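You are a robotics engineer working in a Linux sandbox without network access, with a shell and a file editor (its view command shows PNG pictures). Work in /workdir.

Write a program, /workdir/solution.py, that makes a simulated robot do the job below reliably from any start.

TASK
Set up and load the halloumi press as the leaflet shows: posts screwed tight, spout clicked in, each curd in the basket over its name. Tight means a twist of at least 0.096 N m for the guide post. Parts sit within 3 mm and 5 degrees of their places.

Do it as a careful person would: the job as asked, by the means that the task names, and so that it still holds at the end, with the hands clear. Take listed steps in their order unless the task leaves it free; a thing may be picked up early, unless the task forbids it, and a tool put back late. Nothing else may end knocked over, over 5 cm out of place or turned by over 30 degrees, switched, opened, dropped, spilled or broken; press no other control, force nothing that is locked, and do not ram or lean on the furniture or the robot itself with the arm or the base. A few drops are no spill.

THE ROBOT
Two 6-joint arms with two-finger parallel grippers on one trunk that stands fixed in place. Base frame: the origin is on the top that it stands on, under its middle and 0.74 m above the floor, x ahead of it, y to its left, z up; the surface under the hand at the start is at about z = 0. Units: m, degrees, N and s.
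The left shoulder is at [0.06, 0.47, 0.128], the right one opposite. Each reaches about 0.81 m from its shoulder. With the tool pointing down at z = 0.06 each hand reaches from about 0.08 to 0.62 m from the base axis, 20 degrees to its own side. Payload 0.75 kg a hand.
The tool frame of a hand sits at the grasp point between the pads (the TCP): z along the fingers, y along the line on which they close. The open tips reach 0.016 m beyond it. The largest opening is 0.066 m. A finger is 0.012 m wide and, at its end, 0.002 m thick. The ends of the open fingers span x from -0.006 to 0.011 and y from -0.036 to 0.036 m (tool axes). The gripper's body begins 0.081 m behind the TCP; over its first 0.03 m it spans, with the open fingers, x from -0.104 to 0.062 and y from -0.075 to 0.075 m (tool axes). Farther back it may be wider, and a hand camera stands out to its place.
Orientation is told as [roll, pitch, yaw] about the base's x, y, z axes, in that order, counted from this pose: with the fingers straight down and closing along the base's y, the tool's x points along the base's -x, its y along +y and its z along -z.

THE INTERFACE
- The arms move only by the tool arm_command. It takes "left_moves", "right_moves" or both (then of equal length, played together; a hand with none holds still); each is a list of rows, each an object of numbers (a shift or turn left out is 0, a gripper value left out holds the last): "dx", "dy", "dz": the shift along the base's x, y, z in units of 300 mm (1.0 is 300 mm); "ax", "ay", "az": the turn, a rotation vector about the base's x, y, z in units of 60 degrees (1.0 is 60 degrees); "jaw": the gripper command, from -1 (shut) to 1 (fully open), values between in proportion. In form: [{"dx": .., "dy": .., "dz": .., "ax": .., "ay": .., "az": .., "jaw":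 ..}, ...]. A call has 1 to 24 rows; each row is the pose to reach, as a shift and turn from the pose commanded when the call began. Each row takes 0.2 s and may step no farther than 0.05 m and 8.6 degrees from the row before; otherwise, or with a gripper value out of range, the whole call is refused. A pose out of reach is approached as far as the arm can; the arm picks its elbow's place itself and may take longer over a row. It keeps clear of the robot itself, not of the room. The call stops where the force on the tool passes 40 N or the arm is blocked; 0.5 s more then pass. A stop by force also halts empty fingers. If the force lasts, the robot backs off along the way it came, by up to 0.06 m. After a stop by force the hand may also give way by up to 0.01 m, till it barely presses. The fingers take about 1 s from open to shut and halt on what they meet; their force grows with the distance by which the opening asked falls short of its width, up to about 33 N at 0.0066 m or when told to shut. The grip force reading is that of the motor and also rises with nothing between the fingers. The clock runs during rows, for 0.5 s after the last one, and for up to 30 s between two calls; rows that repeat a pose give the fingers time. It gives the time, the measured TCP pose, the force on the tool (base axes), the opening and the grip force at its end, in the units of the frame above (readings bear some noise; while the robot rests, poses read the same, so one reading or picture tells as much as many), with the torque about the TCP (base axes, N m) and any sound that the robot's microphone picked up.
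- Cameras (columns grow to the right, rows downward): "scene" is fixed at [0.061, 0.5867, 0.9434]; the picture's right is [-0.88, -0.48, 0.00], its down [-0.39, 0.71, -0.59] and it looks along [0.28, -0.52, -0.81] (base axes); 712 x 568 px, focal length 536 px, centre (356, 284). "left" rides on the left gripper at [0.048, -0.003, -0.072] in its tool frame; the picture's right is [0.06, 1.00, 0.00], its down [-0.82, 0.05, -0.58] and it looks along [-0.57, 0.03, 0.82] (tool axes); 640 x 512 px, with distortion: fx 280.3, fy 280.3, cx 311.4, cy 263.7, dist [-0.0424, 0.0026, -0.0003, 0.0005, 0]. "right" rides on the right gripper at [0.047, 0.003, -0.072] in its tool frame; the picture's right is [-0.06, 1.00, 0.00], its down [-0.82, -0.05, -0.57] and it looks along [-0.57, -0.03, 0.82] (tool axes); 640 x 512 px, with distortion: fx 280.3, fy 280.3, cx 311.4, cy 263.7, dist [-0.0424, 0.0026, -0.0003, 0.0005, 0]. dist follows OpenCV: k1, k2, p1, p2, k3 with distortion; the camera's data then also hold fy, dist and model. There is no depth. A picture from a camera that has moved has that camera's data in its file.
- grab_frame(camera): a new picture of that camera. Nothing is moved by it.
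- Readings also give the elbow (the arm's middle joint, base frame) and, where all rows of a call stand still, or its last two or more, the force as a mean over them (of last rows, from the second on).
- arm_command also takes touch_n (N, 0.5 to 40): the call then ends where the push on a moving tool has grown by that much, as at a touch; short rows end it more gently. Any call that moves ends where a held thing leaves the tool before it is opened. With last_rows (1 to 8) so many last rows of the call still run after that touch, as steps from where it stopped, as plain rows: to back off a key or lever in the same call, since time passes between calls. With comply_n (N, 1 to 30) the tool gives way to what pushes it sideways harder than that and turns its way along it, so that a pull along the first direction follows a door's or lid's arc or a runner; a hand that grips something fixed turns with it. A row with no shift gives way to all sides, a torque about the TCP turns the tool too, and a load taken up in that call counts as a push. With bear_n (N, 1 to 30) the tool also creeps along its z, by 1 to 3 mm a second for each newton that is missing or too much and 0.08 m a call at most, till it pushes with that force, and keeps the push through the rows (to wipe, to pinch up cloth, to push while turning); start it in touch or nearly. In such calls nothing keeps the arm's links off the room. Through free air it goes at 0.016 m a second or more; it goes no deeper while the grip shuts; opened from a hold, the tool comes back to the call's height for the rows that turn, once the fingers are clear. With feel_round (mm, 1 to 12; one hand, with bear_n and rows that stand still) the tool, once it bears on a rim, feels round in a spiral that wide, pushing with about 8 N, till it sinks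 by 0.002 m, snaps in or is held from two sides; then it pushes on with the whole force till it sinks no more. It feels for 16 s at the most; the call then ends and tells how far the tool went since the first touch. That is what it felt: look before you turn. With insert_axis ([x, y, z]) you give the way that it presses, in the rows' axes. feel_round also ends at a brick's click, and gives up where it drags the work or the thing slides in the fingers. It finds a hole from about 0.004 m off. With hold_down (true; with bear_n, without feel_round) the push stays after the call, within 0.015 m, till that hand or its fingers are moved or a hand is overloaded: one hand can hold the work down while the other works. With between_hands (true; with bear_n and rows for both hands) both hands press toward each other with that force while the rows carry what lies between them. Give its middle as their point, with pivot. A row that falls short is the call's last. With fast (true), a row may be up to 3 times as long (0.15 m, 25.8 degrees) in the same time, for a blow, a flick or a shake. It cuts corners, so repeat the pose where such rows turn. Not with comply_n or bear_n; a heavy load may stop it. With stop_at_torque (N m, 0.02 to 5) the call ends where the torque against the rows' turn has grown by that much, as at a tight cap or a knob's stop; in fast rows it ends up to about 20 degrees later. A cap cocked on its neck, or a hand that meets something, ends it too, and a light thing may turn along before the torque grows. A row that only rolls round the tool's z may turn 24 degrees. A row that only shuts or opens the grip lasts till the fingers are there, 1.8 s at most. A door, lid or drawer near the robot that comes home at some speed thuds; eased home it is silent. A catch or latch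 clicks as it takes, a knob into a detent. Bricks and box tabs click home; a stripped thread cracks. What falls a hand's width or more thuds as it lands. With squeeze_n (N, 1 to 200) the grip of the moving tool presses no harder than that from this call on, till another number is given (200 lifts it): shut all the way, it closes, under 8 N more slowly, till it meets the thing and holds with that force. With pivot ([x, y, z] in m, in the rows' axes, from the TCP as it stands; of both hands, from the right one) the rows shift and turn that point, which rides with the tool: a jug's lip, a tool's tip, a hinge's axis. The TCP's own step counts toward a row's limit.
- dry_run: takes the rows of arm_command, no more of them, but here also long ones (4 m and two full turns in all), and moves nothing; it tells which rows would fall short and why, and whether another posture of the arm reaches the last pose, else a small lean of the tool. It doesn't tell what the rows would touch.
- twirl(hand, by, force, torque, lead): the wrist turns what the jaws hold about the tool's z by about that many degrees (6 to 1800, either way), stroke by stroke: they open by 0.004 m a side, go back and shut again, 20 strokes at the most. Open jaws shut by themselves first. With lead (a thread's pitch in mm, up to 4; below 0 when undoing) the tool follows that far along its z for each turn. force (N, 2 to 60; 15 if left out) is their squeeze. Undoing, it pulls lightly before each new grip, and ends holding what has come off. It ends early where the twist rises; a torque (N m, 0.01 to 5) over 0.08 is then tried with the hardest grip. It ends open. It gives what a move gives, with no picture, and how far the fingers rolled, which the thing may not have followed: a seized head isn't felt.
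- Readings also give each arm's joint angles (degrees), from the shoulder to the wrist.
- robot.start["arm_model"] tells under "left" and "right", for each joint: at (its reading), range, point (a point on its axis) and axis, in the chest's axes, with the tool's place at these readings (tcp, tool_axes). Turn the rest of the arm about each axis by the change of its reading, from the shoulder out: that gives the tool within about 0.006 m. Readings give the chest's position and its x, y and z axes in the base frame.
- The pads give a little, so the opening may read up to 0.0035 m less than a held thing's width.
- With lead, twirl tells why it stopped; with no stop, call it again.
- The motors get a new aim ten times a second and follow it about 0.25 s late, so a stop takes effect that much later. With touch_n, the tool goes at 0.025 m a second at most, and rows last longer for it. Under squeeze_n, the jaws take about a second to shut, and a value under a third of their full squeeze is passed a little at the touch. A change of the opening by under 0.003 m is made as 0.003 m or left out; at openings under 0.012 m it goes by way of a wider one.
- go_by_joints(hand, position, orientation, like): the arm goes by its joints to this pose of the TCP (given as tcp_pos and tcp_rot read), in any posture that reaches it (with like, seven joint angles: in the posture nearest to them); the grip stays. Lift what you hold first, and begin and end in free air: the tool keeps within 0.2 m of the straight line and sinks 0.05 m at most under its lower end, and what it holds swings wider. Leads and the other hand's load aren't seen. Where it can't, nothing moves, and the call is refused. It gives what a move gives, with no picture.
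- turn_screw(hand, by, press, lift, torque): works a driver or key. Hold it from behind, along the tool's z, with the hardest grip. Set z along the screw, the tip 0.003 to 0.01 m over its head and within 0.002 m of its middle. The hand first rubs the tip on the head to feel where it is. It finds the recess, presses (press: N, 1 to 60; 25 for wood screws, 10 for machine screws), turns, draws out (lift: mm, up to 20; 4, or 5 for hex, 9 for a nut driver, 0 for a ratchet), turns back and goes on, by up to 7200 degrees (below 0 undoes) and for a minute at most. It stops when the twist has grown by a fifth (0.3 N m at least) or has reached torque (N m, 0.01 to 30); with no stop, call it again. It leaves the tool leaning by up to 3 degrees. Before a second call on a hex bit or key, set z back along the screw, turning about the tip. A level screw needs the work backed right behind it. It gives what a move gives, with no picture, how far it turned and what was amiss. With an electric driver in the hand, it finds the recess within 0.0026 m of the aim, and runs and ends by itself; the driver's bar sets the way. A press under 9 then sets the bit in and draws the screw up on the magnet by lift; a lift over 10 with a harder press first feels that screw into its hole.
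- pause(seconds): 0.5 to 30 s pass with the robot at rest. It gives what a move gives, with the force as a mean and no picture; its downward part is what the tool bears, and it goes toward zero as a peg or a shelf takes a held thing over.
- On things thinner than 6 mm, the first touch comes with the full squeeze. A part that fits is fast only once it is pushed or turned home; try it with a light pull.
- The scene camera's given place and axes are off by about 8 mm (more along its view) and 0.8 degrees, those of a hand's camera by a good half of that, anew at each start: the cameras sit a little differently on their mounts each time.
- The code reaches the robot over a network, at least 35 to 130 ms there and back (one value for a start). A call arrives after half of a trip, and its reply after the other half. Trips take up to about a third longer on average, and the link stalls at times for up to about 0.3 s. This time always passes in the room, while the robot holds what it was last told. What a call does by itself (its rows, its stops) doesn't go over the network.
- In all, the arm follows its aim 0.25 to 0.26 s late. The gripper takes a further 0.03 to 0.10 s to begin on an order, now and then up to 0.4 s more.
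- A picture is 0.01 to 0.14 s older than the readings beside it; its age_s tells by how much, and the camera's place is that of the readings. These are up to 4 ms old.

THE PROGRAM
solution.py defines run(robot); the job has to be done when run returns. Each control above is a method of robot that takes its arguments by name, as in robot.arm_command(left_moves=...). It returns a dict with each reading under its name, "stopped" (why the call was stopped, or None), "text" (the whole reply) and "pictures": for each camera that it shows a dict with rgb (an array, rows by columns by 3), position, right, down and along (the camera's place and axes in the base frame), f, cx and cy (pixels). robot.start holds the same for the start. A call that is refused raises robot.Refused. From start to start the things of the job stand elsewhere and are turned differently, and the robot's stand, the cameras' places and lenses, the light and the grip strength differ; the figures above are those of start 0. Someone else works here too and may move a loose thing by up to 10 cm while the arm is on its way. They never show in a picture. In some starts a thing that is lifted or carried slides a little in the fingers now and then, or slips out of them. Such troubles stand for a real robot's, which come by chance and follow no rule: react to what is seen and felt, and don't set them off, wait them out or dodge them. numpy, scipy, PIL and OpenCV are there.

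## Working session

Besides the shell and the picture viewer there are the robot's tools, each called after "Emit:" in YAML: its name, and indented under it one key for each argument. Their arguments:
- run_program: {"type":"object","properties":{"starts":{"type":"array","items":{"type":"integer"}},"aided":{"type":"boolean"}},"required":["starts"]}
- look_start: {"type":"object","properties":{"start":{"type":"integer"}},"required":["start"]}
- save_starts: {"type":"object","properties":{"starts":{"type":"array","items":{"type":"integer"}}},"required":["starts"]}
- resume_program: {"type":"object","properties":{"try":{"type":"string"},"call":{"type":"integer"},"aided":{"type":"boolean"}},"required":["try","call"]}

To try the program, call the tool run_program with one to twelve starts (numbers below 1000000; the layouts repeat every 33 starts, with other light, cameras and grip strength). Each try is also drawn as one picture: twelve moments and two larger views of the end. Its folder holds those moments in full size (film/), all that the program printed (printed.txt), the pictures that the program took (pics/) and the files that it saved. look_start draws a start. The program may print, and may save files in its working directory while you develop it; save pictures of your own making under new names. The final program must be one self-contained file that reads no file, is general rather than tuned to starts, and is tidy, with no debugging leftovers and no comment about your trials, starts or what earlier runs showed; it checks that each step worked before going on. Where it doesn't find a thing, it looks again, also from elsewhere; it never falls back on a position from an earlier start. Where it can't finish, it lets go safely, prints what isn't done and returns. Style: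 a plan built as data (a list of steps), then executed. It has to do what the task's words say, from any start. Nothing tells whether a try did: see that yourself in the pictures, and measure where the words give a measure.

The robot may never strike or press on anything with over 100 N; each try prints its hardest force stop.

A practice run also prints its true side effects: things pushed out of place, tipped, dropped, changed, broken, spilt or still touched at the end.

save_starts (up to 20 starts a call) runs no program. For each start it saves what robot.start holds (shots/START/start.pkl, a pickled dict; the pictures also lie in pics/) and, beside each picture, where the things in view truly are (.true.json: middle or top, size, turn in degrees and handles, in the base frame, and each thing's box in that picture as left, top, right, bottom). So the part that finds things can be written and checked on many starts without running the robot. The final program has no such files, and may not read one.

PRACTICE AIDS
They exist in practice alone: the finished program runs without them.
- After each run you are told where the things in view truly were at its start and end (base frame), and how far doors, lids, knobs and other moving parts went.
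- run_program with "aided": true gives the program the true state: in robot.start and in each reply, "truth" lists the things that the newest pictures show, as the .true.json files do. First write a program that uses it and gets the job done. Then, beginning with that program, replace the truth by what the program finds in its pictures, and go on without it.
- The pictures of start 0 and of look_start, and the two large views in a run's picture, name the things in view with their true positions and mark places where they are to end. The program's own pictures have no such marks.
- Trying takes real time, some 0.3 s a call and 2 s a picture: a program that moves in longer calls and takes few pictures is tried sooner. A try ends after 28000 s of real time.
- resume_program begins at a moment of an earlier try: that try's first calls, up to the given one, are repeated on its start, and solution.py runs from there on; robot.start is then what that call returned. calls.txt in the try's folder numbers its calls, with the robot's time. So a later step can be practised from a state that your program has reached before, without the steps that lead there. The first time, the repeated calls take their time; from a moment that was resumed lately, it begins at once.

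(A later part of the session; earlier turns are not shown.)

```bash
cd /workdir && cat src/h_workshop.py
```

```text
# -------------------------------------------------------------------- looking

SURVEY = [(-15, 0.26, 0.28, -8, 0, 25), (-15, 0.40, 0.26, 8, -20, -20), (0, 0.47, 0.24, 10, 0, 0),
          (20, 0.46, 0.25, 8, 18, 25), (17, 0.37, 0.27, 0, 0, -60), (17, 0.24, 0.32, 0, 22, 0),
          (45, 0.25, 0.28, -12, 0, -25), (49, 0.38, 0.29, 12, -22, 15), (45, 0.52, 0.28, 24, 0, -15),
          (70, 0.47, 0.26, 10, 15, 0), (75, 0.38, 0.25, -5, 0, 60), (85, 0.27, 0.29, -5, -18, 0)]
SCENERY = ("board", "leaflet", "slate")
PATCHES = np.array([(x, y, 0) for x in (0.15, 0.4, 0.65) for y in (-0.5, -0.25, 0, 0.25, 0.5)])
FIT_DOUBT = dict(x=1.5, y=1.5, z=1.5, roll=0.5, pitch=0.5, yaw=1.5)
PATCH = np.array([(x, y, 0.03) for x in (-0.1, 0, 0.1) for y in (-0.1, 0, 0.1)])


class Table:
    """The two arms, and what their cameras have shown of the things on the table."""

    def __init__(self, robot):
        self.arms, self.things, self.names = [Arm(robot, hand) for hand in HANDS], [], {}

    def all_of(self, kind):
        return [thing for thing in self.things if thing.kind == kind]

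    def others(self, thing):
        return [other for other in self.things if other is not thing and not other.lost]

    def relief(self, without=None):
        return Relief([thing for thing in self.things if thing is not without])

    @property
    def board(self):
        return self.all_of("board")[0]

    def park(self, arm):
        if np.abs(arm.q - stance(arm, *PARKED)).max() > 8 * DEG:
            for path in route(arm, stance(arm, *PARKED), self.relief()):
                arm.follow(path)

    def travel(self, arm, goal, thing=None):
        """Parks the other arm and takes this one, with the thing that it holds, to these joint angles."""
        self.park(self.arms[arm is self.arms[0]])
        held = inverse(arm.tool) @ thing.pose if thing else None
        cargo = apply(held, thing.shape.skin[::3]) if thing else NO_CARGO
        try:
            for path in route(arm, goal, self.relief(thing), cargo):
                arm.follow(path)
        finally:
            if thing:
                thing.pose = arm.tool @ held

    def look_at(self, points, count, distance, facing=UP):
        views = []
        for arm, q in viewpoints(self.arms, points, self.relief(), count, distance, facing):
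            self.travel(arm, q)
            if arm.jaw < WIDEST:
                arm.grip(WIDEST)
            views.append(arm.look())
        return views

    def survey(self):
        """Looks over the whole table, calibrates the arms by those pictures and finds all the things."""
        views = []
        for arm in self.arms:
            arm.follow(np.linspace(arm.q, stance(arm, *PARKED)))
        for arm in self.arms:
            for place in SURVEY:
                arm.follow(np.linspace(arm.q, stance(arm, *place)))
                views.append(arm.look())
            arm.follow(np.linspace(arm.q, stance(arm, *PARKED)))
        if calibrate(self.arms, views) > 0.6:
            raise Trouble("the pictures of the table don't agree with each other")
        for arm in self.arms:
            learn_table_tint(arm, [view for view in views if view.arm is arm])
        self.things = find_things(views, dict.fromkeys(SCENERY, 1), [])
        if not self.all_of("board") or not self.all_of("leaflet"):
            raise Trouble("the board or the leaflet isn't seen")
        self.things += find_things(views, {kind: LOOKS[kind].count for kind in HANDLING}, self.things)
        for kind in HANDLING:
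            missing = LOOKS[kind].count - len(self.all_of(kind))
            self.things += [Thing(kind, self.board.pose, lost=True) for _ in range(missing)]

    def read_names(self):
        """Reads the names on the board's front by the colour of their letters."""
        for count, pair in itertools.product((1, 3), (RING_Y[:2], RING_Y[2:])):
            patches = {y: name_patch(self.board, y) for y in pair if y not in self.names}
            if patches:
                points = np.vstack([patch[::12, ::20].reshape(-1, 3) for patch in patches.values()])
                for view in self.look_at(points, count, 0.16, -self.board.pose[:3, 0]):
                    for y, patch in patches.items():
                        seen = patch[::6, ::6].reshape(-1, 3) - self.board.pose[:3, 0] * MM
                        bodies = [(thing.shape, thing.pose) for thing in self.others(None)]
                        if view.shows(patch)[1].all() and view.hidden(seen, bodies).mean() < 0.15:
                            redness = redness_of_ink(patch, view)
                            self.names[y] = "chilli" if redness > 0.25 else "mint" if redness < -0.2 else "plain"
        if len(self.names) < len(RING_Y):
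            raise Trouble("the names can't all be read")

    def find_again(self, thing):
        """Looks for a lost thing at its last place, then round it, and then all over the table."""
        views = self.look_at(apply(thing.pose, thing.shape.skin[::40]), 2, 0.18)
        thing.lost = not self.refit(thing, views, 0.65, x=12, y=12, z=3, yaw=8 * thing.turns)
        last = thing.centre * [1, 1, 0]
        for middle in [last, *PATCHES[norm(PATCHES - last).argsort()]]:
            if not thing.lost:
                return
            views = self.look_at(middle + PATCH, 4, 0.24)
            area = (middle[:2] + [[-0.2], [0.2]]).clip(*TABLE_TOP)
            for found in find_things(views, {thing.kind: 1}, self.others(thing), area):
                thing.pose, thing.flavour = found.pose, thing.flavour or found.flavour
                thing.lost = thing.placed = False
        if thing.lost:
            raise Trouble(f"a {thing.kind} isn't found")

    def refit(self, thing, views, least=0.5, **play):
        """Fits the thing anew within that play, if it then has at least that merit. Tells whether it has."""
        others = self.others(thing)
        frame = dict(axes=about_z(heading(thing.pose)), pivot=thing.pose[:3, :3] @ thing.shape.centre)
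        doubt = {name: min(size, FIT_DOUBT[name]) for name, size in play.items()}
        T, found = best_fit(thing.shape, thing.pose, views, spread_of(**play, **frame), spread_of(**doubt, **frame), others)
        if merit_of(Thing(thing.kind, T), found, views, others) < least:
            return False
        thing.pose = T
        return True

    def board_shift(self, views, without=None, **play):
        """How far from its known pose these pictures show the board, with the parts on it."""
        board, play = self.board, play or dict(x=5, y=5, z=3)
        parts = [board] + [thing for thing in self.others(without) if thing.placed]
        pivot = np.mean([view.tool[:3, 3] for view in views], 0) - board.pose[:3, 3]
        T, found = best_fit(Assembly(parts), board.pose, views, spread_of(**play, pivot=pivot),
                            spread_of(1.5, 1.5, 1.5, 0.1, 0.1, 0.3, pivot=pivot),
                            [thing for thing in self.others(None) if thing not in parts])
        if found < 0.45:
            raise Trouble("the board isn't where it was")
        return T @ inverse(board.pose)

    def move_board(self, shift):
        """Moves the board's pose, and those of the parts on it, by as much of the shift as lies along the table."""
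        T = shift @ self.board.pose
        shift = pose(T[:3, 3] * [1, 1, 0], about_z(heading(T))) @ inverse(self.board.pose)
        for thing in self.things:
            if thing is self.board or thing.placed:
                thing.pose = shift @ thing.pose

    def locate_board(self):
        """Looks at the board from end to end, for it may have been pushed; in need, from farther off."""
        views = []
        for y in (STUD_Y, -STUD_Y):
            points = np.array([(x, y * share, DECK + 5) for x in (FRONT, -FRONT) for share in (0, 0.5, 1.1)]) * MM
            views += self.look_at(apply(self.board.pose, points), 1, 0.2)
        try:
            self.move_board(self.board_shift(views, x=20, y=20, yaw=6))
        except Trouble:
            views += self.look_at(self.board.centre + PATCH, 4, 0.3)
            for found in find_things(views, {"board": 1}, []):
                self.move_board(found.pose @ inverse(self.board.pose))
        self.move_board(self.board_shift(views, x=3, y=3, z=2, yaw=1))


# ------------------------------------------------------------------- handling

DODGES = np.array([(0, 0, 0), (0, 0, 0), (0, 1, 0), (0, -1, 0), (1.5, 0, 0), (-1.5, 0, 0)]) * MM
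TIGHT = 0.096
MOST_TURNING = 9 * 360
HARDEST_PRESS = 50
PLACE_SHIFTS, PLACE_TURN = np.array([1.9, 2.1, 2.3, 2.5, 2.7, 3, 3, 3]) * MM, 4.5 * DEG


class Workshop(Table):
    """What the hands do with the things."""

    def __init__(self, robot):
        super().__init__(robot)
        self.parts, self.busy, self.carried = {}, None, None

    def fit_in_hand(self, arm, thing, grasp, view):
        """Finds how the thing lies in the fingers, where it may have slid. Tells whether it is seen there."""
        frame = dict(axes=arm.tool[:3, :3], pivot=apply(arm.tool, grasp.pinch) - thing.pose[:3, 3])
        for slide, swing in ((4, 10), (14, 30)):
            T, found = best_fit(thing.shape, thing.pose, [view], spread_of(x=slide, z=slide, pitch=swing, **frame),
                                spread_of(1, 0.4, 1, 0.5, 1, 0.5, **frame), self.others(thing))
            if found > 0.55 and arm.holding:
                thing.pose = T
                return True
        return False

    def sight(self, arm, thing):
        """Checks from where the hand is that the thing is still there, and corrects its pose."""
        thing.lost = not self.refit(thing, [arm.look()], x=5, y=5, z=3, yaw=4 * thing.turns)
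        if thing.lost:
            raise Trouble(f"the {thing.kind} isn't where it was")
        return thing.pose

    def approach(self, arm, T, opening):
        self.travel(arm, backward(arm.shoulder, standoff(T)))
        arm.grip(opening)

    def close_on(self, arm, thing, width):
        arm.grip(0, HANDLING[thing.kind].squeeze)
        thing.lost = not -3.5 * MM < arm.opening - width < 2 * MM
        if thing.lost:
            raise Trouble(f"the fingers didn't close on the {thing.kind}")

    def take(self, thing, leg):
        arm, grasp, handling = leg.arm, leg.grasp, HANDLING[thing.kind]
        self.approach(arm, thing.pose @ grasp.tool, grasp.opening)
        T = self.sight(arm, thing) @ grasp.tool
        near = nudged(T, 0.42 * twist_between(T, standoff(T)))
        self.busy = arm, grasp.opening
        arm.glide(near, 0.5)
        arm.settle(near, grasp.pinch)
        T = self.sight(arm, thing) @ grasp.tool
        arm.glide(shifted(T, 1.5 * MM * UP), 0.25)
        arm.settle(T, grasp.pinch, MM)
        self.close_on(arm, thing, grasp.width)
        held = inverse(arm.tool) @ thing.pose
        held[1, 3] -= apply(held @ grasp.tool, grasp.pinch)[1]
        rise = handling.gates[0] * MM + HOVER if thing.placed else LIFT
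        self.carried = thing, leg if thing.placed else replace(leg, target=thing.pose, final=False)
        arm.load, thing.placed = handling.weight, False
        arm.glide(shifted(arm.tool, rise * UP), 0.3)
        thing.pose = arm.tool @ held
        if not self.fit_in_hand(arm, thing, grasp, arm.look()):
            raise Trouble(f"the {thing.kind} isn't seen in the fingers")

    def lower(self, arm, seat, way, foot, end, arc):
        """Lowers the tool in small steps till it is so far above the seat, or is held up. Gives its height."""
        height = aim = -arm.miss(seat, foot)[2]
        while height > end + 0.7 * MM:
            aim = max(aim - 4 * MM, end) if aim > end else aim - 2 * MM
            arm.inch(shifted(seat, aim * way), foot, arc, free=False)
            before, height = height, -arm.miss(seat, foot)[2]
            if height - aim > (4.5 if before - height < 0.8 * MM else 8) * MM:
                break
        return height

    def aim(self, thing, leg):
        """Looks at the held thing and the board at once. Gives the target as this arm has to take it."""
        view = leg.arm.look()
        seen = self.fit_in_hand(leg.arm, thing, leg.grasp, view)
        if leg.final and not seen:
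            raise Trouble(f"the {thing.kind} isn't seen in the fingers")
        return self.board_shift([view]) @ leg.target if leg.final else leg.target

    def descend(self, thing, leg, target, gates, way):
        """Takes the held thing down through the gates to the target. Tells whether it got there."""
        arm, handling = leg.arm, HANDLING[thing.kind]
        held, arc = inverse(arm.tool) @ thing.pose, min(1.2 * DEG, 1.2 * MM / thing.shape.radius)
        seat, foot, slack = target @ inverse(held), held[:3, 3], (handling.slack if leg.final else 12) * MM
        for gate, end in zip(gates, [*gates[1:], 0]):
            arm.settle(shifted(seat, gate * way), foot, 0.6 * MM, arc)
            height = self.lower(arm, seat, way, foot, end, arc)
            if height > end + slack:
                arm.glide(shifted(seat, (gates[0] + HOVER) * way), 0.25)
                break
        else:
            if leg.final and not handling.guided:
                arm.settle(shifted(seat, (max(height, 0) + 0.5 * MM) * way), foot, 0.7 * MM, arc)
        thing.pose = arm.tool @ held
        return height <= end + slack

    def bring(self, thing, leg):
        """Carries the thing to its target and lowers it there; where it is held up, a little to one side."""
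        handling = HANDLING[thing.kind]
        gates, way = np.array(handling.gates if leg.final else [6]) * MM, UP + handling.slant * leg.target[:3, 0]
        hover = shifted(leg.target, (gates[0] + HOVER) * way) @ inverse(thing.pose) @ leg.arm.tool
        self.travel(leg.arm, backward(leg.arm.shoulder, hover), thing)
        if not any(self.descend(thing, leg, self.aim(thing, leg) @ pose(aside), gates, way) for aside in DODGES):
            raise Trouble(f"the {thing.kind} doesn't go down into its place")

    def let_go(self):
        arm, opening = self.busy
        arm.load, self.carried = 0.0, None
        arm.send([arm.reading + arm.sag(arm.reading)] * 2)
        arm.grip(opening)
        self.busy = None
        arm.glide(standoff(arm.tool), 0.3)

    def rehearse(self, arm, post, stroke, stretches):
        """Makes the stroke with open fingers. Gives it so corrected that the post keeps its place
        between them, and for each stretch the twist that is no more than the joints' friction."""
        arm.settle(shifted(stroke[0], self.sight(arm, post)[:3, 3]), STROKE_PINCH)
        seen, idle = [self.sight(arm, post)[:3, 3]], []
        path = backward(arm.shoulder, shifted(stroke, seen[0]))
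        for stretch in stretches:
            arm.drive(path[stretch], relax=False)
            idle.append(arm.twist)
            seen.append(self.sight(arm, post)[:3, 3])
        arm.follow(path[::-1])
        drift = np.polynomial.polynomial.polyfit([0] + [stretch[-1] for stretch in stretches], seen, 2)
        drift = np.polynomial.polynomial.polyval(np.arange(len(stroke)), drift).T
        return shifted(stroke, drift - drift[0]), idle

    def screw(self, post):
        """Turns the post on its stud, stroke by stroke, till it keeps resisting with more than the twist that is asked."""
        arm, stroke = best_stroke(self.arms, pose(post.pose[:3, 3]), self.relief(post))
        sweep, resisted = (len(stroke) - 1) * STROKE_STEP, []
        stretches = np.array_split(np.arange(1, len(stroke)), max(round(sweep / 35), 2))
        self.approach(arm, shifted(stroke[0], post.pose[:3, 3]), STROKE_OPENING)
        self.busy = arm, STROKE_OPENING
        stroke, idle = self.rehearse(arm, post, stroke, stretches)
        for _ in range(MOST_TURNING // sweep):
            tools = shifted(stroke, self.sight(arm, post)[:3, 3])
            path = backward(arm.shoulder, tools)
            arm.settle(tools[0], STROKE_PINCH)
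            self.close_on(arm, post, POST_WIDTH * MM)
            for stretch, friction in zip(stretches, idle):
                arm.drive(path[stretch], free=False, relax=False)
                resisted.append(arm.twist - friction > TIGHT)
                if sum(resisted[-4:]) >= 3:
                    return self.let_go()
            arm.grip(STROKE_OPENING)
            arm.follow(path[::-1])
        raise Trouble("the post doesn't get tight")

    def check(self, step, tolerance):
        """Measures the step's part against the board in pictures from two sides."""
        thing = self.parts[step]
        views = self.look_at(apply(step.place(self.board), thing.shape.skin[::40]), 2, 0.16)
        self.move_board(self.board_shift(views, thing))
        thing.pose = step.place(self.board)
        for view in views:
            view.stand_at(inverse(self.board_shift([view], thing)) @ view.tool)
        thing.lost = not self.refit(thing, views, x=4, y=4, z=4, roll=5, pitch=5, yaw=2 * thing.turns)
        if thing.lost or not step.is_met_by(thing, self.board, tolerance):
            raise Trouble(f"the {thing.kind} doesn't sit in its place")

    def choose(self, step):
        """The part that suits the step and is the easiest to bring."""
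        flavour = self.names[step.seat[1]] if step.kind == "curd" else ""
        loose = [thing for thing in self.all_of(step.kind) if thing not in self.parts.values() and thing.flavour == flavour]
        if not loose:
            raise Trouble(f"no {flavour} {step.kind} is left")
        goal = step.place(self.board)
        return min(loose, key=lambda thing: (first_leg(self.arms, thing, goal, self.relief(thing)).cost,
                                             abs(thing.centre[1])))

    def plan_leg(self, thing, goal):
        relief = self.relief(thing)
        leg = first_leg(self.arms, thing, goal, relief)
        return leg if leg.cost < 3 * COST_OF_A_LEG else first_leg(self.arms, thing, goal, relief, free_spots(thing.kind, relief))

    def place(self, step):
        """Takes the step's part to its place, by way of other spots where no one grasp serves."""
        thing = self.parts[step]
        for _ in range(4):
            leg = self.plan_leg(thing, step.place(self.board))
            if leg.arm is None:
                break
            self.take(thing, leg)
            self.bring(thing, leg)
            if leg.final and step.fastening == "click" and not leg.arm.press(HARDEST_PRESS):
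                raise Trouble(f"the {thing.kind} doesn't click in")
            thing.placed = leg.final
            self.let_go()
            if leg.final:
                return
        raise Trouble(f"no hand can bring the {thing.kind} to its place")

    def fit(self, step, tolerance):
        """Places the step's part unless it is there already, fastens it and checks it."""
        for thing in self.things:
            if thing.lost:
                self.find_again(thing)
        thing = self.parts[step] = self.parts.get(step) or self.choose(step)
        if not (thing.placed and (step.fastening or step.is_met_by(thing, self.board, tolerance))):
            self.place(step)
        if step.fastening == "screw":
            try:
                self.screw(thing)
            finally:
                walk, thing.pose = (thing.pose - step.place(self.board))[:3, 3], step.place(self.board)
                self.move_board(pose(walk))
            self.locate_board()
        self.check(step, tolerance)

    def free_hands(self):
        """Sets down what is held where it was taken, and draws the hand back."""
        if self.carried:
            thing, leg = self.carried
            if leg.arm.holding:
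                self.bring(thing, leg)
                thing.placed = leg.final
            else:
                thing.pose, thing.lost = pose(leg.arm.tool[:3, 3] * [1, 1, 0]), True
        if self.busy:
            self.let_go()

    def complete(self, step):
        """Does the step. After trouble it frees the hands, looks at the board anew and tries again."""
        for attempt, tolerance in enumerate(PLACE_SHIFTS, 1):
            try:
                if attempt > 1:
                    self.free_hands()
                    self.locate_board()
                return self.fit(step, tolerance)
            except Trouble:
                if attempt == len(PLACE_SHIFTS):
                    raise


# ------------------------------------------------------------------- the plan

@dataclass(frozen=True)
class Step:
    """A part, its seat and heading on the board, in millimetres and degrees, and how it is made fast there."""
    kind: str
    seat: tuple
    yaw: float = 0.0
    fastening: str = ""

    def place(self, board):
        return board.pose @ pose(np.array(self.seat) * MM, about_z(self.yaw * DEG))

    def is_met_by(self, thing, board, tolerance):
        miss = inverse(self.place(board)) @ thing.pose
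        shift = apply(miss, thing.shape.centre) - thing.shape.centre
        turned = max(lean(miss), np.arcsin(abs(miss[1, 0])) * thing.turns)
        return norm(shift * [1, 1, 0.7]) < tolerance and turned < PLACE_TURN


CURD_SEAT = DECK + BASKET_FLOOR
FOLLOWER_SEAT = CURD_SEAT + CURD_HEIGHT
BEAM_SEAT = FOLLOWER_SEAT + FOLLOWER_HEIGHT
PLAN = [
    *[Step("post", (0, y, DECK), fastening="screw") for y in (STUD_Y, -STUD_Y)],
    Step("cup", CUP_SEAT),
    Step("spout", CRADLE_SEAT, 180, "click"),
    *[Step("basket", (0, y, DECK)) for y in RING_Y],
    *[Step("curd", (0, y, CURD_SEAT)) for y in RING_Y],
    *[Step("follower", (0, y, FOLLOWER_SEAT)) for y in RING_Y],
    Step("beam", (0, 0, BEAM_SEAT)),
    *[Step("weight", (0, y, BEAM_SEAT + BEAM_TOP)) for y in (PEG_Y, -PEG_Y)],
]
```

```bash
cd /workdir && cat x_dev.py x_e1.py build.py t_kin.py rv.py dv.py t_scale.py
```

```text
# ---- dev harness
import pickle, os, re, time, copy, traceback
np.set_printoptions(precision=1,suppress=True,linewidth=190)
START=int(re.search(r'start(\d+)',os.getcwd()).group(1)) if 'start' in os.getcwd() else -1
RUN=os.path.basename(os.getcwd())
S6=np.repeat([1e3,1/DEG],3)
class Counted:
    def __init__(s,robot,n=0): s.__dict__.update(r=robot,n=n,start=robot.start,Refused=robot.Refused)
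    def __getattr__(s,k):
        f=getattr(s.r,k)
        def g(*a,**kw):
            s.__dict__['n']+=1; return f(*a,**kw)
        return g
ROBOT=None
def say(*a):
    with open('log.txt','a') as f: print('[%d]'%ROBOT.n,*a,file=f)
def shout(*a): say(*a); print('[%d]'%ROBOT.n,*a,flush=True)
def save(shop,label=''):
    os.makedirs('/workdir/state',exist_ok=True)
    d=dict(arms=[{k:v for k,v in a.__dict__.items() if k not in('robot','reply')} for a in shop.arms],things=[dict(t.__dict__) for t in shop.things],extra=dict(names=shop.names,carried=None,busy=None),parts={PLAN.index(k):shop.things.index(v) for k,v in shop.parts.items()})
    pickle.dump(d,open(f'/workdir/state/{RUN}_{ROBOT.n}.pkl','wb')); say('SAVED',label)
def restore(robot,run,n):
    global ROBOT
    ROBOT=Counted(robot,n); d=pickle.load(open(f'/workdir/state/{run}_{n}.pkl','rb'))
    shop=Workshop.__new__(Workshop); shop.arms=[]; shop.__dict__.update(d['extra'])
    for s in d['arms']:
        a=Arm.__new__(Arm); a.__dict__.update(s); a.robot=ROBOT; a.read(robot.start); shop.arms.append(a)
    shop.things=[Thing(**t) for t in d['things']]; shop.parts={PLAN[k]:shop.things[v] for k,v in d['parts'].items()}
    return shop
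def fresh(robot):
    global ROBOT
    ROBOT=Counted(robot); return Workshop(ROBOT)
def overlay(v,items,name,others=()):
    P=[v.project(apply(T,s.points[v.outline(s,T,others)])) for s,T in items]
    A=np.vstack(P) if sum(map(len,P)) else np.array([[320,256.]])
    half=int(np.clip(np.ptp(A,axis=0).max()/2+35,90,256)); c=(A.min(0)+A.max(0))/2
    x0=int(np.clip(c[0]-half,0,640-2*half)); y0=int(np.clip(c[1]-half,0,512-2*half)); scale=260/half
    im=cv2.resize(v.rgb[y0:y0+2*half,x0:x0+2*half,::-1],(520,520),interpolation=cv2.INTER_CUBIC)
    for p in P:
        for u in (p-[x0,y0]+.5)*scale-.5: cv2.circle(im,(int(round(u[0]*8)),int(round(u[1]*8))),5,(255,255,0),-1,cv2.LINE_AA,3)
    os.makedirs('ov',exist_ok=True); cv2.imwrite(f'ov/{name}.jpg',cv2.rotate(im,cv2.ROTATE_180))
QUIET=[True]
_best=best_fit
def best_fit(shape,T,views,twists,spread,others):
    U,found=_best(shape,T,views,twists,spread,others)
    kind=([k for k,s in SHAPES.items() if s is shape]+['board'])[0]; st=traceback.extract_stack(); caller=st[-2].name if st[-2].name!='refit' and kind!='board' else st[-3].name if st[-3].name!='board_shift' else st[-4].name
    d=twist_between(T,U); A=views[0].tool[:3,:3] if caller=='fit_in_hand' else np.eye(3)
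    c=shape.centre if kind!='board' else apply(inverse(T),np.mean([v.tool[:3,3] for v in views],0))
    say('   ',caller,kind,'found %.2f'%found,'moved',np.r_[(apply(U,c)-apply(T,c))@A,d[3:]@A]*S6)
    for i,v in enumerate(views[-2:]): overlay(v,[(shape,U)],'%04d_%s_%s%s'%(ROBOT.n,kind,caller,'_%d'%i if len(views)>1 else v.arm.hand[0]*(caller=='check')),others)
    return U,found
def state(a): return 'w %.1f f %.1f F %s M %s'%(a.opening*1e3,a.reply[a.hand+'_finger_force'],np.array(a.reply[a.hand+'_wrist_force']),a.reply[a.hand+'_moment'])
_send=Arm.send
def send(a,c,**o):
    _send(a,c,**o); txt=a.reply['text']
    for line in txt.split('\n'):
        if line.strip() and not re.match('time:|(left|right)(_| joints allow)|chest |stops so far',line): say('   !!',line[:200])
Arm.send=send
_grip=Arm.grip
def grip(a,o,*s,**k):
    _grip(a,o,*s,**k)
    if o==0: say('    grip',state(a))
Arm.grip=grip
_settle=Arm.settle
def settle(a,T,tip=(0,0,0),*r,**k):
    m0=a.miss(T,tip); n=ROBOT.n; _settle(a,T,tip,*r,**k); say('    settle',m0[:3]*1e3,'->',a.miss(T,tip)*S6,'in',ROBOT.n-n)
Arm.settle=settle
_lower=Workshop.lower
def lower(s,a,T,way,foot,end,arc):
    n=ROBOT.n; TRACE.clear(); g=_lower(s,a,T,way,foot,end,arc); say('    lower to %.0f: %.1f'%(end*1e3,g*1e3),'lateral',np.array(TRACE)[:,:2].ravel()*1e3 if TRACE else '','z',np.array(TRACE)[:,2]*1e3 if TRACE else '','rot',a.miss(T,foot)[3:]/DEG,state(a)); return g
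TRACE=[]; _inch=Arm.inch
def inch(a,T,tip,arc,free=True): _inch(a,T,tip,arc,free); TRACE.append(a.miss(T,tip))
Arm.inch=inch
Workshop.lower=lower
def describe(t,leg): say(t.kind,t.flavour,t.centre*1e3,leg.arm.hand,'tilt %.0f/%.0f'%(lean(-t.pose@leg.grasp.tool)/DEG,lean(-leg.target@leg.grasp.tool)/DEG),'pinch',apply(leg.grasp.tool,leg.grasp.pinch)*1e3,'cost %.1f'%leg.cost,'->',leg.target[:3,3]*1e3,'final' if leg.final else '')
def truth(a,*names):
    r=ROBOT.grab_frame(camera=a.hand); tr=r.get('truth',[])
    if isinstance(tr,dict): tr=tr.get('things',tr)
    for t in tr:
        if any(n in t['name'] for n in names): say('    TRUTH',{k:v for k,v in t.items() if k!='box'})
def dump(arms,views,name,**more):
    A={a.hand:{k:v for k,v in a.__dict__.items() if k not in('robot','reply')} for a in arms}
    V=[{**v.__dict__,'arm':v.arm.hand,'colour':None,'rgb':cv2.imencode('.png',v.rgb)[1]} for v in views]
    pickle.dump(dict(arms=A,views=V,**more),open(name,'wb'))
SURVEYED=[]
_calibrate=calibrate
def calibrate(arms,views):
    e=_calibrate(arms,views); say('calibrated %.2f'%e); dump(arms,views,'survey.pkl'); return e

_take=Workshop.take
def take(s,t,leg): describe(t,leg); _take(s,t,leg)
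Workshop.take=take
_drive=Arm.drive
def drive(a,T,free=True,relax=True):
    _drive(a,T,free,relax)
    if not relax: say('    stroke Mz %.2f'%a.twist,'w %.1f'%(a.opening*1e3),'off',a.miss(a.tool_at(T[-1]),STROKE_PINCH)[:3]*1e3)
    elif a.load<0: say('    press',a.load,a.miss(a.tool_at(T[-1]),STROKE_PINCH)*S6,state(a))
Arm.drive=drive
_merit=merit_of
def merit_of(t,found,views,others):
    m=_merit(t,found,views,others)
    if traceback.extract_stack()[-2].name=='refit': say('      merit %.2f'%m)
    return m
_check=Workshop.check
def check(s,step,tol):
    try: _check(s,step,tol)
    finally:
        t=s.parts[step]; m=inverse(step.place(s.board))@t.pose
        say('    PLACE',t.kind,np.r_[apply(m,t.shape.centre)-t.shape.centre,turn_of(m[:3,:3])]*S6,'board',s.board.pose[:2,3]*1e3,'%.2f'%(heading(s.board.pose)/DEG))
Workshop.check=check
_fit=Workshop.fit
def fit(s,step,tol):
    try: _fit(s,step,tol)
    except Trouble as e: shout('TROUBLE step',PLAN.index(step),e); raise
Workshop.fit=fit
for _n in ('free_hands','locate_board','find_again'):
    def _w(s,*a,_f=getattr(Workshop,_n),_n=_n):
        say('  --',_n,*[t.kind for t in a])
        try: _f(s,*a)
        except Trouble as e: shout('  FAILED',_n,e); raise
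    setattr(Workshop,_n,_w)
def work(shop,steps):
    for i in steps:
        step=PLAN[i]; say('=== STEP',i,step.kind,'friction',*[np.round(a.friction/DEG,2).tolist() for a in shop.arms]); shop.at=i; save(shop)
        try: shop.complete(step)
        except Trouble as e: shout('GIVEN UP',i,e); return
    save(shop)
    for a in shop.arms: shop.park(a)
    shout('DONE')
def run(robot):
    shop=fresh(robot); shop.survey(); shop.read_names(); say(shop.names,[(t.flavour,t.lost) for t in shop.all_of('curd')])
    work(shop,range(len(PLAN)))
import glob,sys
src=''.join(open(f).read() for f in sorted(glob.glob('/workdir/src/*.py'))).rstrip()+'\n'
open('/workdir/core.py','w').write(src)
if len(sys.argv)>1:
    extra=''.join('\n\n'+open(f).read() for f in sys.argv[1:] if f!='final')
    open('/workdir/solution.py','w').write(src+extra)
# offline kinematic dry run of the whole plan: perfect moves, perfect sight
from dv import *
import sys, traceback
class R: pass
def send(a,c,**o):
    c=np.array(c); a.calls[0]+=1
    assert len(c)<=23,len(c)
    a.command=c[-1]; a.reply={'stopped':None,'text':'snap',a.hand+'_moment':[0,0,0.3*(a.jaw==0)]}
def drive(a,t,free=True,relax=True):
    send(a,list(t)+[t[-1]]*4*relax); a.reading=t[-1]-a.offsets
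    if not within_limits(t,5.5*DEG): LOG.append('LIMIT %s'%np.round(t[np.argmax(strain(t))]/DEG))
def grip(a,o,s=200): a.jaw=min(o,WIDEST); a.opening=a.jaw if o>0 else .017
Arm.send,Arm.drive,Arm.grip,Arm.look=send,drive,grip,lambda a:types.SimpleNamespace(stand_at=lambda T:0,tool=np.eye(4))
Table.refit=lambda s,t,v,*a,**k:True
Table.board_shift=lambda s,*a,**k:np.eye(4)
Workshop.fit_in_hand=lambda *a:True
Workshop.close_on=lambda s,a,t,w:(a.grip(0),setattr(a,'opening',w))
_take=Workshop.take
def take(s,t,leg):
    LOG.append('%s%d/%d(%.0f)'%(leg.arm.hand[0].upper(),lean(-t.pose@leg.grasp.tool)/DEG+.5,lean(-leg.target@leg.grasp.tool)/DEG+.5,leg.cost)+('' if leg.final else '>[%.2f %.2f]>'%tuple(leg.target[:2,3]))); _take(s,t,leg)
Workshop.take=take
_bs=best_stroke
def bs(*a):
    arm,S=_bs(*a); LOG.append('screw%s%d/%d'%(arm.hand[0].upper(),lean(-S[0])/DEG+.5,5*len(S)-5)); return arm,S
core.best_stroke=bs
K={'plain curd':'plain','mint curd':'mint','chilli curd':'chilli'}
def setup(st):
    A,V=load(st); del V
    s=Workshop.__new__(Workshop); s.arms=list(A.values()); s.parts={}; s.carried=s.busy=None
    s.names=dict(zip(RING_Y,('plain','mint','plain','chilli'))); calls=[0]
    for a in s.arms: a.calls=calls; a.friction=FRICTION; a.load=0; a.jaw=a.opening=WIDEST; a.reading=stance(a,*PARKED)-a.offsets
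    s.things=[Thing(k,T) for k,T in pickle.load(open(f'v/things{st}.pkl','rb'))]
    TR=[t for t in truth(st) if t['name'] in K]; left=['plain','plain','mint','chilli']
    for t in s.all_of('curd'):
        for x in TR:
            if norm(np.array(x['centre'])[:2]-t.centre[:2])<.02 and not t.flavour: t.flavour=K[x['name']]; left.remove(t.flavour)
    for t in s.all_of('curd'):
        if not t.flavour: t.flavour=left.pop()
    return s
if __name__=='__main__':
  for st in map(int,sys.argv[1:]):
    SHOP=s=setup(st); t0=time.time(); out=[]; LOG=[]
    for step in PLAN:
        LOG.clear()
        try: s.fit(step,.002)
        except Trouble as e:
            LOG.append('FAIL<%s @%s>'%(e,'/'.join(f.name for f in traceback.extract_tb(e.__traceback__)[2:5])))
            t=s.carried[0] if s.carried else s.parts.get(step) or s.choose(step)
            t.pose=step.place(s.board); t.placed=True; s.carried=s.busy=None
            for a in s.arms: a.reading=stance(a,*PARKED)-a.offsets; a.jaw=a.opening=WIDEST
        txt=step.kind[:4]+':'+''.join(LOG)
        if 'FAIL' in txt or 'LIMIT' in txt or step.kind in('post','beam','spout') or any('(%d)'%c in txt for c in range(13,99)): out.append(txt)
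    print(st,'%.0fs'%(time.time()-t0),s.arms[0].calls,*out,flush=True)
from dv import *
import os,re
class Run:
    def __init__(s,name):
        s.name=name; d=f'/workdir/runs/{name}'
        calls=[int(l.split()[0]) for l in open(d+'/calls.txt') if 'grab_frame' in l]
        pics=sorted([f for f in glob.glob(d+'/pics/*.png') if not os.path.basename(f).startswith('000')],key=lambda f:int(os.path.basename(f).split('_')[0]))
        s.pic=dict(zip(calls,pics)); assert len(calls)==len(pics),(len(calls),len(pics))
        s.states=sorted(int(f[:-4].split('_')[-1]) for f in glob.glob(f'/workdir/state/{name}_*.pkl'))
        s.arms=state(name,s.states[0])[0]; s.log=open(d+'/log.txt').read().split('\n')
    def view(s,n,opening=.066): return pic_view(s.arms,s.pic[n],opening)
    def things(s,n): return state(s.name,max(k for k in s.states if k<=n))[1]
import pickle, types, json, glob, time
from core import *
import core
np.set_printoptions(precision=2,suppress=True,linewidth=170)
def unpack(D):
    arms={}
    for h,d in D['arms'].items():
        a=Arm.__new__(Arm); a.__dict__.update(d); arms[h]=a
    views=[]
    for d in D['views']:
        v=View.__new__(View); v.__dict__.update(d); v.arm=arms[d['arm']]; v.rgb=cv2.imdecode(d['rgb'],1)
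        v.colour=cv2.GaussianBlur(v.rgb.astype(np.float32),(0,0),0.6)@OPPONENT.T; v.locate(); views.append(v)
    return arms,views
def load(s):
    f=sorted(glob.glob(f'/workdir/runs/*_start{s}/survey.pkl'))[-1]
    return unpack(pickle.load(open(f,'rb')))
def truth(s):
    out={}
    for f in glob.glob(f'/workdir/shots/{s%33}/pics/*.true.json'):
        d=json.load(open(f))
        for t in (d if isinstance(d,list) else d.get('things',d)):
            p=t['centre']; out[(t['name'],tuple(np.round(p,2)))]=t
    return list(out.values())
def overlay(v,items,scale=3,half=None,others=(),flip=True,centre=None):
    P=[v.project(apply(T,s.points[v.outline(s,T,others)])) for s,T in items]
    A=np.vstack(P) if sum(map(len,P)) else np.array([[320,256.]])
    if half is None: x0,y0,w,h=0,0,640,512
    else:
        c=(A.min(0)+A.max(0))/2 if centre is None else centre; x0=int(np.clip(c[0]-half,0,640-2*half)); y0=int(np.clip(c[1]-half,0,512-2*half)); w=h=2*half
    im=cv2.resize(v.rgb[y0:y0+h,x0:x0+w,::-1],None,fx=scale,fy=scale,interpolation=cv2.INTER_CUBIC)
    for p in P:
        for u in (p-[x0,y0]+.5)*scale-.5: cv2.circle(im,(int(round(u[0]*8)),int(round(u[1]*8))),7 if scale>1.4 else 3,(255,255,0),-1,cv2.LINE_AA,3)
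    return cv2.rotate(im,cv2.ROTATE_180) if flip else im
from mont import mont
def state(run,n):
    d=pickle.load(open(f'/workdir/state/{run}_{n}.pkl','rb')); arms=[]
    for s in d['arms']:
        a=Arm.__new__(Arm); a.__dict__.update(s); arms.append(a)
    return arms,[Thing(**t) for t in d['things']]
def pic_view(arms,f,opening=0.066):
    j=json.load(open(f.replace('.png','.json'))); a=arms[0 if 'left' in f.split('/')[-1] else 1]
    j['rgb']=np.ascontiguousarray(cv2.imread(f)[:,:,::-1]); a.opening=opening
    return View(a,j,camera_pose(j))
# depth bias of each model: the same thing fitted alone in the far and the near picture
from rv import *
import sys,collections
out=collections.defaultdict(list)
for name in sys.argv[1:]:
    R=Run(name); L=R.log
    for i,l in enumerate(L):
        m=re.match(r'\[(\d+)\] (\w+) (\w*) \[(.*?)\] (left|right) tilt',l)
        if not m: continue
        kind=m[2]; c=np.array(m[4].split(),float)*MM
        S=[int(x[1]) for x in (re.match(r'\[(\d+)\]     sight %s found (0.[6-9]|1)'%kind,k) for k in L[i:i+7]) if x]
        if len(S)<2 or c[2]>.04: continue
        th=R.things(S[0]); cand=[t for t in th if t.kind==kind]; t=min(cand,key=lambda t:norm(t.centre-c))
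        if norm(t.centre-c)>.004: continue
        others=[o for o in th if o is not t and not o.lost]
        op=min((HANDLING[kind].holds[0].width+22)*MM,.066)
        V=[R.view(n,op) for n in S[:2]]; T=t.pose; C=[]
        fr=dict(axes=about_z(heading(T)),pivot=T[:3,:3]@t.shape.centre)
        T,f=best_fit(t.shape,T,V[:1],spread_of(5,5,3,0,0,4*t.turns,**fr),spread_of(5,5,5,0,0,2*t.turns,**fr),others)
        for v in V:
            for _ in range(2): T,f=refine(t.shape,T,[v],spread_of(5,5,5,0,0,2*t.turns,**fr),others)
            C.append(apply(T,t.shape.centre))
        d=[norm(c-v.eye) for c,v in zip(C,V)]; u=unit(C[1]-V[1].eye)
        # error e = s*(C-eye):  C2-C1 = s*(eye1-eye2)
        b=V[0].eye-V[1].eye
        out[kind].append((-(C[0]-C[1])@u/(b@u)*100, d[1]*1e3, lean(-V[1].tool)/DEG))
for k,v in out.items():
    v=np.array(v); print(k,len(v),'too far by %% median %.2f mean %.2f sd %.2f'%(np.median(v[:,0]),v[:,0].mean(),v[:,0].std()),'dist %.0f'%v[:,1].mean(),np.sort(v[:,0]).round(1))
```

```bash
cd /workdir && cp -r src src_bak3 && grep -h '!!' runs/028_start*/log.txt | sed 's/^\[[0-9]*\] *//' | cut -c1-200 | sed 's/[0-9.]\+/N/g' | sort | uniq -c | sort -rn | head -20; grep -n -B12 -A12 'out of reach' runs/028_start0/log.txt | cut -c1-220 | head -70
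```

```text
    101 !! left hand out of reach, approached as far as the arm can: row N (row N: the arm would meet the robot's body; short by N m and N degrees)
      6 !! heard: snap
      5 !! stopped in row N (left hand): the force on the tool passed its limit at N N (the readings are from after the stop); the commanded pose is now the measured one
      1 !! stopped in row N (right hand): the held thing left the tool; the commanded pose is now the measured one
      1 !! stopped in row N (left hand): the held thing left the tool; the commanded pose is now the measured one
335-[589]     settle [ 1.1 -0.9  0.5] -> [-0.  -0.6  0.5 -0.6 -0.4  0.2] in 1
336-[602]     check board found 0.81 moved [ 0.3 -0.1 -0.2 -0.   0.  -0. ]
337-[602]     check board found 0.77 moved [ 0.3  0.2 -0.1 -0.   0.  -0.1]
338-[602]     check board found 0.88 moved [-0.1 -0.1 -0.3  0.   0.   0.1]
339-[602]     check basket found 0.92 moved [-0.2  0.5 -0.6  0.1 -0.   0. ]
340-[602]       merit 0.98
341-[602]     PLACE basket [-0.2  0.5 -0.6  0.1 -0.   0. ] board [433.6 -46.9] 2.48
342-[602] === STEP 7 basket friction [0.24, 0.22, 0.2, 0.09, 0.03, 0.04] [0.29, 0.27, 0.25, 0.05, 0.07, 0.04]
343-[602] SAVED 
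344-[602] basket  [193.6 358.1  17.9] left tilt 48/48 pinch [-0. -0. 32.] cost 11.2 -> [ 437.9 -145.8   86. ] final
345-[610]     sight basket found 0.91 moved [ 0.  -0.8 -0.2  0.  -0.  -0. ]
346-[610]       merit 0.81
347:[611]    !! left hand out of reach, approached as far as the arm can: row 4 (row 4: the arm would meet the robot's body; short by 0.007 m and 0.0 degrees)
348:[612]    !! left hand out of reach, approached as far as the arm can: row 1 (row 1: the arm would meet the robot's body; short by 0.003 m and 1.0 degrees)
349:[613]    !! left hand out of reach, approached as far as the arm can: row 1 (row 1: the arm would meet the robot's body; short by 0.004 m and 1.0 degrees)
350:[614]    !! left hand out of reach, approached as far as the arm can: row 1 (row 1: the arm would meet the robot's body; short by 0.005 m and 1.0 degrees)
351:[615]    !! left hand out of reach, approached as far as the arm can: row 1 (row 1: the arm would meet the robot's body; short by 0.006 m and 1.0 degrees)
352:[616]    !! left hand out of reach, approached as far as the arm can: row 1 (row 1: the arm would meet the robot's body; short by 0.006 m and 1.0 degrees)
353:[617]    !! left hand out of reach, approached as far as the arm can: row 1 (row 1: the arm would meet the robot's body; short by 0.006 m and 1.0 degrees)
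354:[618]    !! left hand out of reach, approached as far as the arm can: row 1 (row 1: the arm would meet the robot's body; short by 0.006 m and 1.0 degrees)
355-[618]     settle [ -3.7  -4.  -10.8] -> [ -3.4  -3.8 -10.5  -0.1  -0.   -0.4] in 7
356-[619]     sight basket found 0.94 moved [-0.3 -0.7 -0.2  0.  -0.  -0. ]
357-[619]       merit 0.84
358:[620]    !! left hand out of reach, approached as far as the arm can: row 1 (row 1: the arm would meet the robot's body; short by 0.004 m and 1.0 degrees)
359:[621]    !! left hand out of reach, approached as far as the arm can: row 3 (row 3: the arm would meet the robot's body; short by 0.004 m and 0.0 degrees)
360:[622]    !! left hand out of reach, approached as far as the arm can: row 4 (row 4: the arm would meet the robot's body; short by 0.01 m and 0.0 degrees)
361:[623]    !! left hand out of reach, approached as far as the arm can: row 5 (row 5: the arm would meet the robot's body; short by 0.004 m and 0.0 degrees)
362:[624]    !! left hand out of reach, approached as far as the arm can: row 6 (row 6: the arm would meet the robot's body; short by 0.007 m and 1.0 degrees)
363:[625]    !! left hand out of reach, approached as far as the arm can: row 7 (row 7: the arm would meet the robot's body; short by 0.005 m and 1.0 degrees)
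364:[626]    !! left hand out of reach, approached as far as the arm can: row 7 (row 7: the arm would meet the robot's body; short by 0.005 m and 1.0 degrees)
365:[627]    !! left hand out of reach, approached as far as the arm can: row 8 (row 8: the arm would meet the robot's body; short by 0.005 m and 1.0 degrees)
366-[627]     settle [ -8.5 -13.1 -32.9] -> [ 52.3 -19.3 -53.3  -3.1 -13.1   5.5] in 7
367-[628]     grip w 40.7 f 8.4 F [-3.4 11.6 18.4] M [0.35, 0.31, -0.1]
368-[628] TROUBLE step 7 the fingers didn't close on the basket
369-[628]   -- free_hands
370:[629]    !! left hand out of reach, approached as far as the arm can: row 3 (row 3: the arm would meet the robot's body; short by 0.003 m and 1.0 degrees)
371-[631]    !! stopped in row 4 (left hand): the force on the tool passed its limit at 47 N (the readings are from after the stop); the commanded pose is now the measured one
372-[631]   FAILED free_hands the left arm was stopped: stopped in row 4 (left hand): the force on the tool passed its limit at 47 N (the readings are from after the stop); the commanded pose is now the measured one
373-[631]   -- free_hands
374-[631]   -- locate_board
375-[646]     locate_board board found 0.80 moved [ 0.2  0.  -0.3  0.   0.   0.1]
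376-[646]     locate_board board found 0.79 moved [ 0.1 -0.  -0.3  0.   0.  -0. ]
377-[646]   -- find_again basket
378-[652]     find_again basket found 0.98 moved [ 0.1  0.9  0.3  0.  -0.  -0. ]
379-[652]       merit 1.04
380-[652] basket  [193.4 357.5  17.8] left tilt 48/48 pinch [-0. -0. 32.] cost 11.2 -> [ 438.3 -145.7   86. ] final
381-[658]     sight basket found 0.88 moved [-0.4 -0.7 -0.5  0.  -0.   0. ]
382-[658]       merit 0.78
383:[659]    !! left hand out of reach, approached as far as the arm can: row 3 (row 3: the arm would meet the robot's body; short by 0.007 m and 0.0 degrees)
384:[660]    !! left hand out of reach, approached as far as the arm can: row 1 (row 1: the arm would meet the robot's body; short by 0.006 m and 1.0 degrees)
385:[661]    !! left hand out of reach, approached as far as the arm can: row 1 (row 1: the arm would meet the robot's body; short by 0.007 m and 1.0 degrees)
386:[662]    !! left hand out of reach, approached as far as the arm can: row 1 (row 1: the arm would meet the robot's body; short by 0.007 m and 1.0 degrees)
387:[663]    !! left hand out of reach, approached as far as the arm can: row 1 (row 1: the arm would meet the robot's body; short by 0.007 m and 1.0 degrees)
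388:[664]    !! left hand out of reach, approached as far as the arm can: row 1 (row 1: the arm would meet the robot's body; short by 0.007 m and 1.0 degrees)
389:[665]    !! left hand out of reach, approached as far as the arm can: row 1 (row 1: the arm would meet the robot's body; short by 0.007 m and 1.0 degrees)
390:[666]    !! left hand out of reach, approached as far as the arm can: row 1 (row 1: the arm would meet the robot's body; short by 0.007 m and 1.0 degrees)
391-[666]     settle [ -1.8  -5.6 -16.7] -> [ -1.4  -5.4 -16.2   0.   -0.3  -0.3] in 7
392-[667]     sight basket found 0.89 moved [ 0.3 -0.5 -0.1  0.  -0.   0. ]
393-[667]       merit 0.77
394:[668]    !! left hand out of reach, approached as far as the arm can: row 2 (row 2: the arm would meet the robot's body; short by 0.005 m and 0.0 degrees)
395:[669]    !! left hand out of reach, approached as far as the arm can: row 4 (row 4: the arm would meet the robot's body; short by 0.008 m and 0.0 degrees)
396:[670]    !! left hand out of reach, approached as far as the arm can: row 6 (row 6: the arm would meet the robot's body; short by 0.011 m and 1.0 degrees)
397:[671]    !! left hand out of reach, approached as far as the arm can: row 6 (row 6: the arm would meet the robot's body; short by 0.007 m and 1.0 degrees)
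398:[672]    !! left hand out of reach, approached as far as the arm can: row 7 (row 7: the arm would meet the robot's body; short by 0.005 m and 1.0 degrees)
399:[673]    !! left hand out of reach, approached as far as the arm can: row 8 (row 8: the arm would meet the robot's body; short by 0.006 m and 1.0 degrees)
400:[674]    !! left hand out of reach, approached as far as the arm can: row 3 (row 3: the arm would meet the robot's body; short by 0.004 m and 1.0 degrees)
401:[675]    !! left hand out of reach, approached as far as the arm can: row 1 (row 1: the arm would meet the robot's body; short by 0.019 m and 4.0 degrees)
402-[675]     settle [ -3.3 -13.3 -40.3] -> [ 74.7 -22.6 -76.   -3.4 -18.2   8.7] in 7
403-[676]     grip w 0.0 f 0.0 F [0.1 0.8 1. ] M [0.06, 0.09, -0.01]
404-[676] TROUBLE step 7 the fingers didn't close on the basket
```

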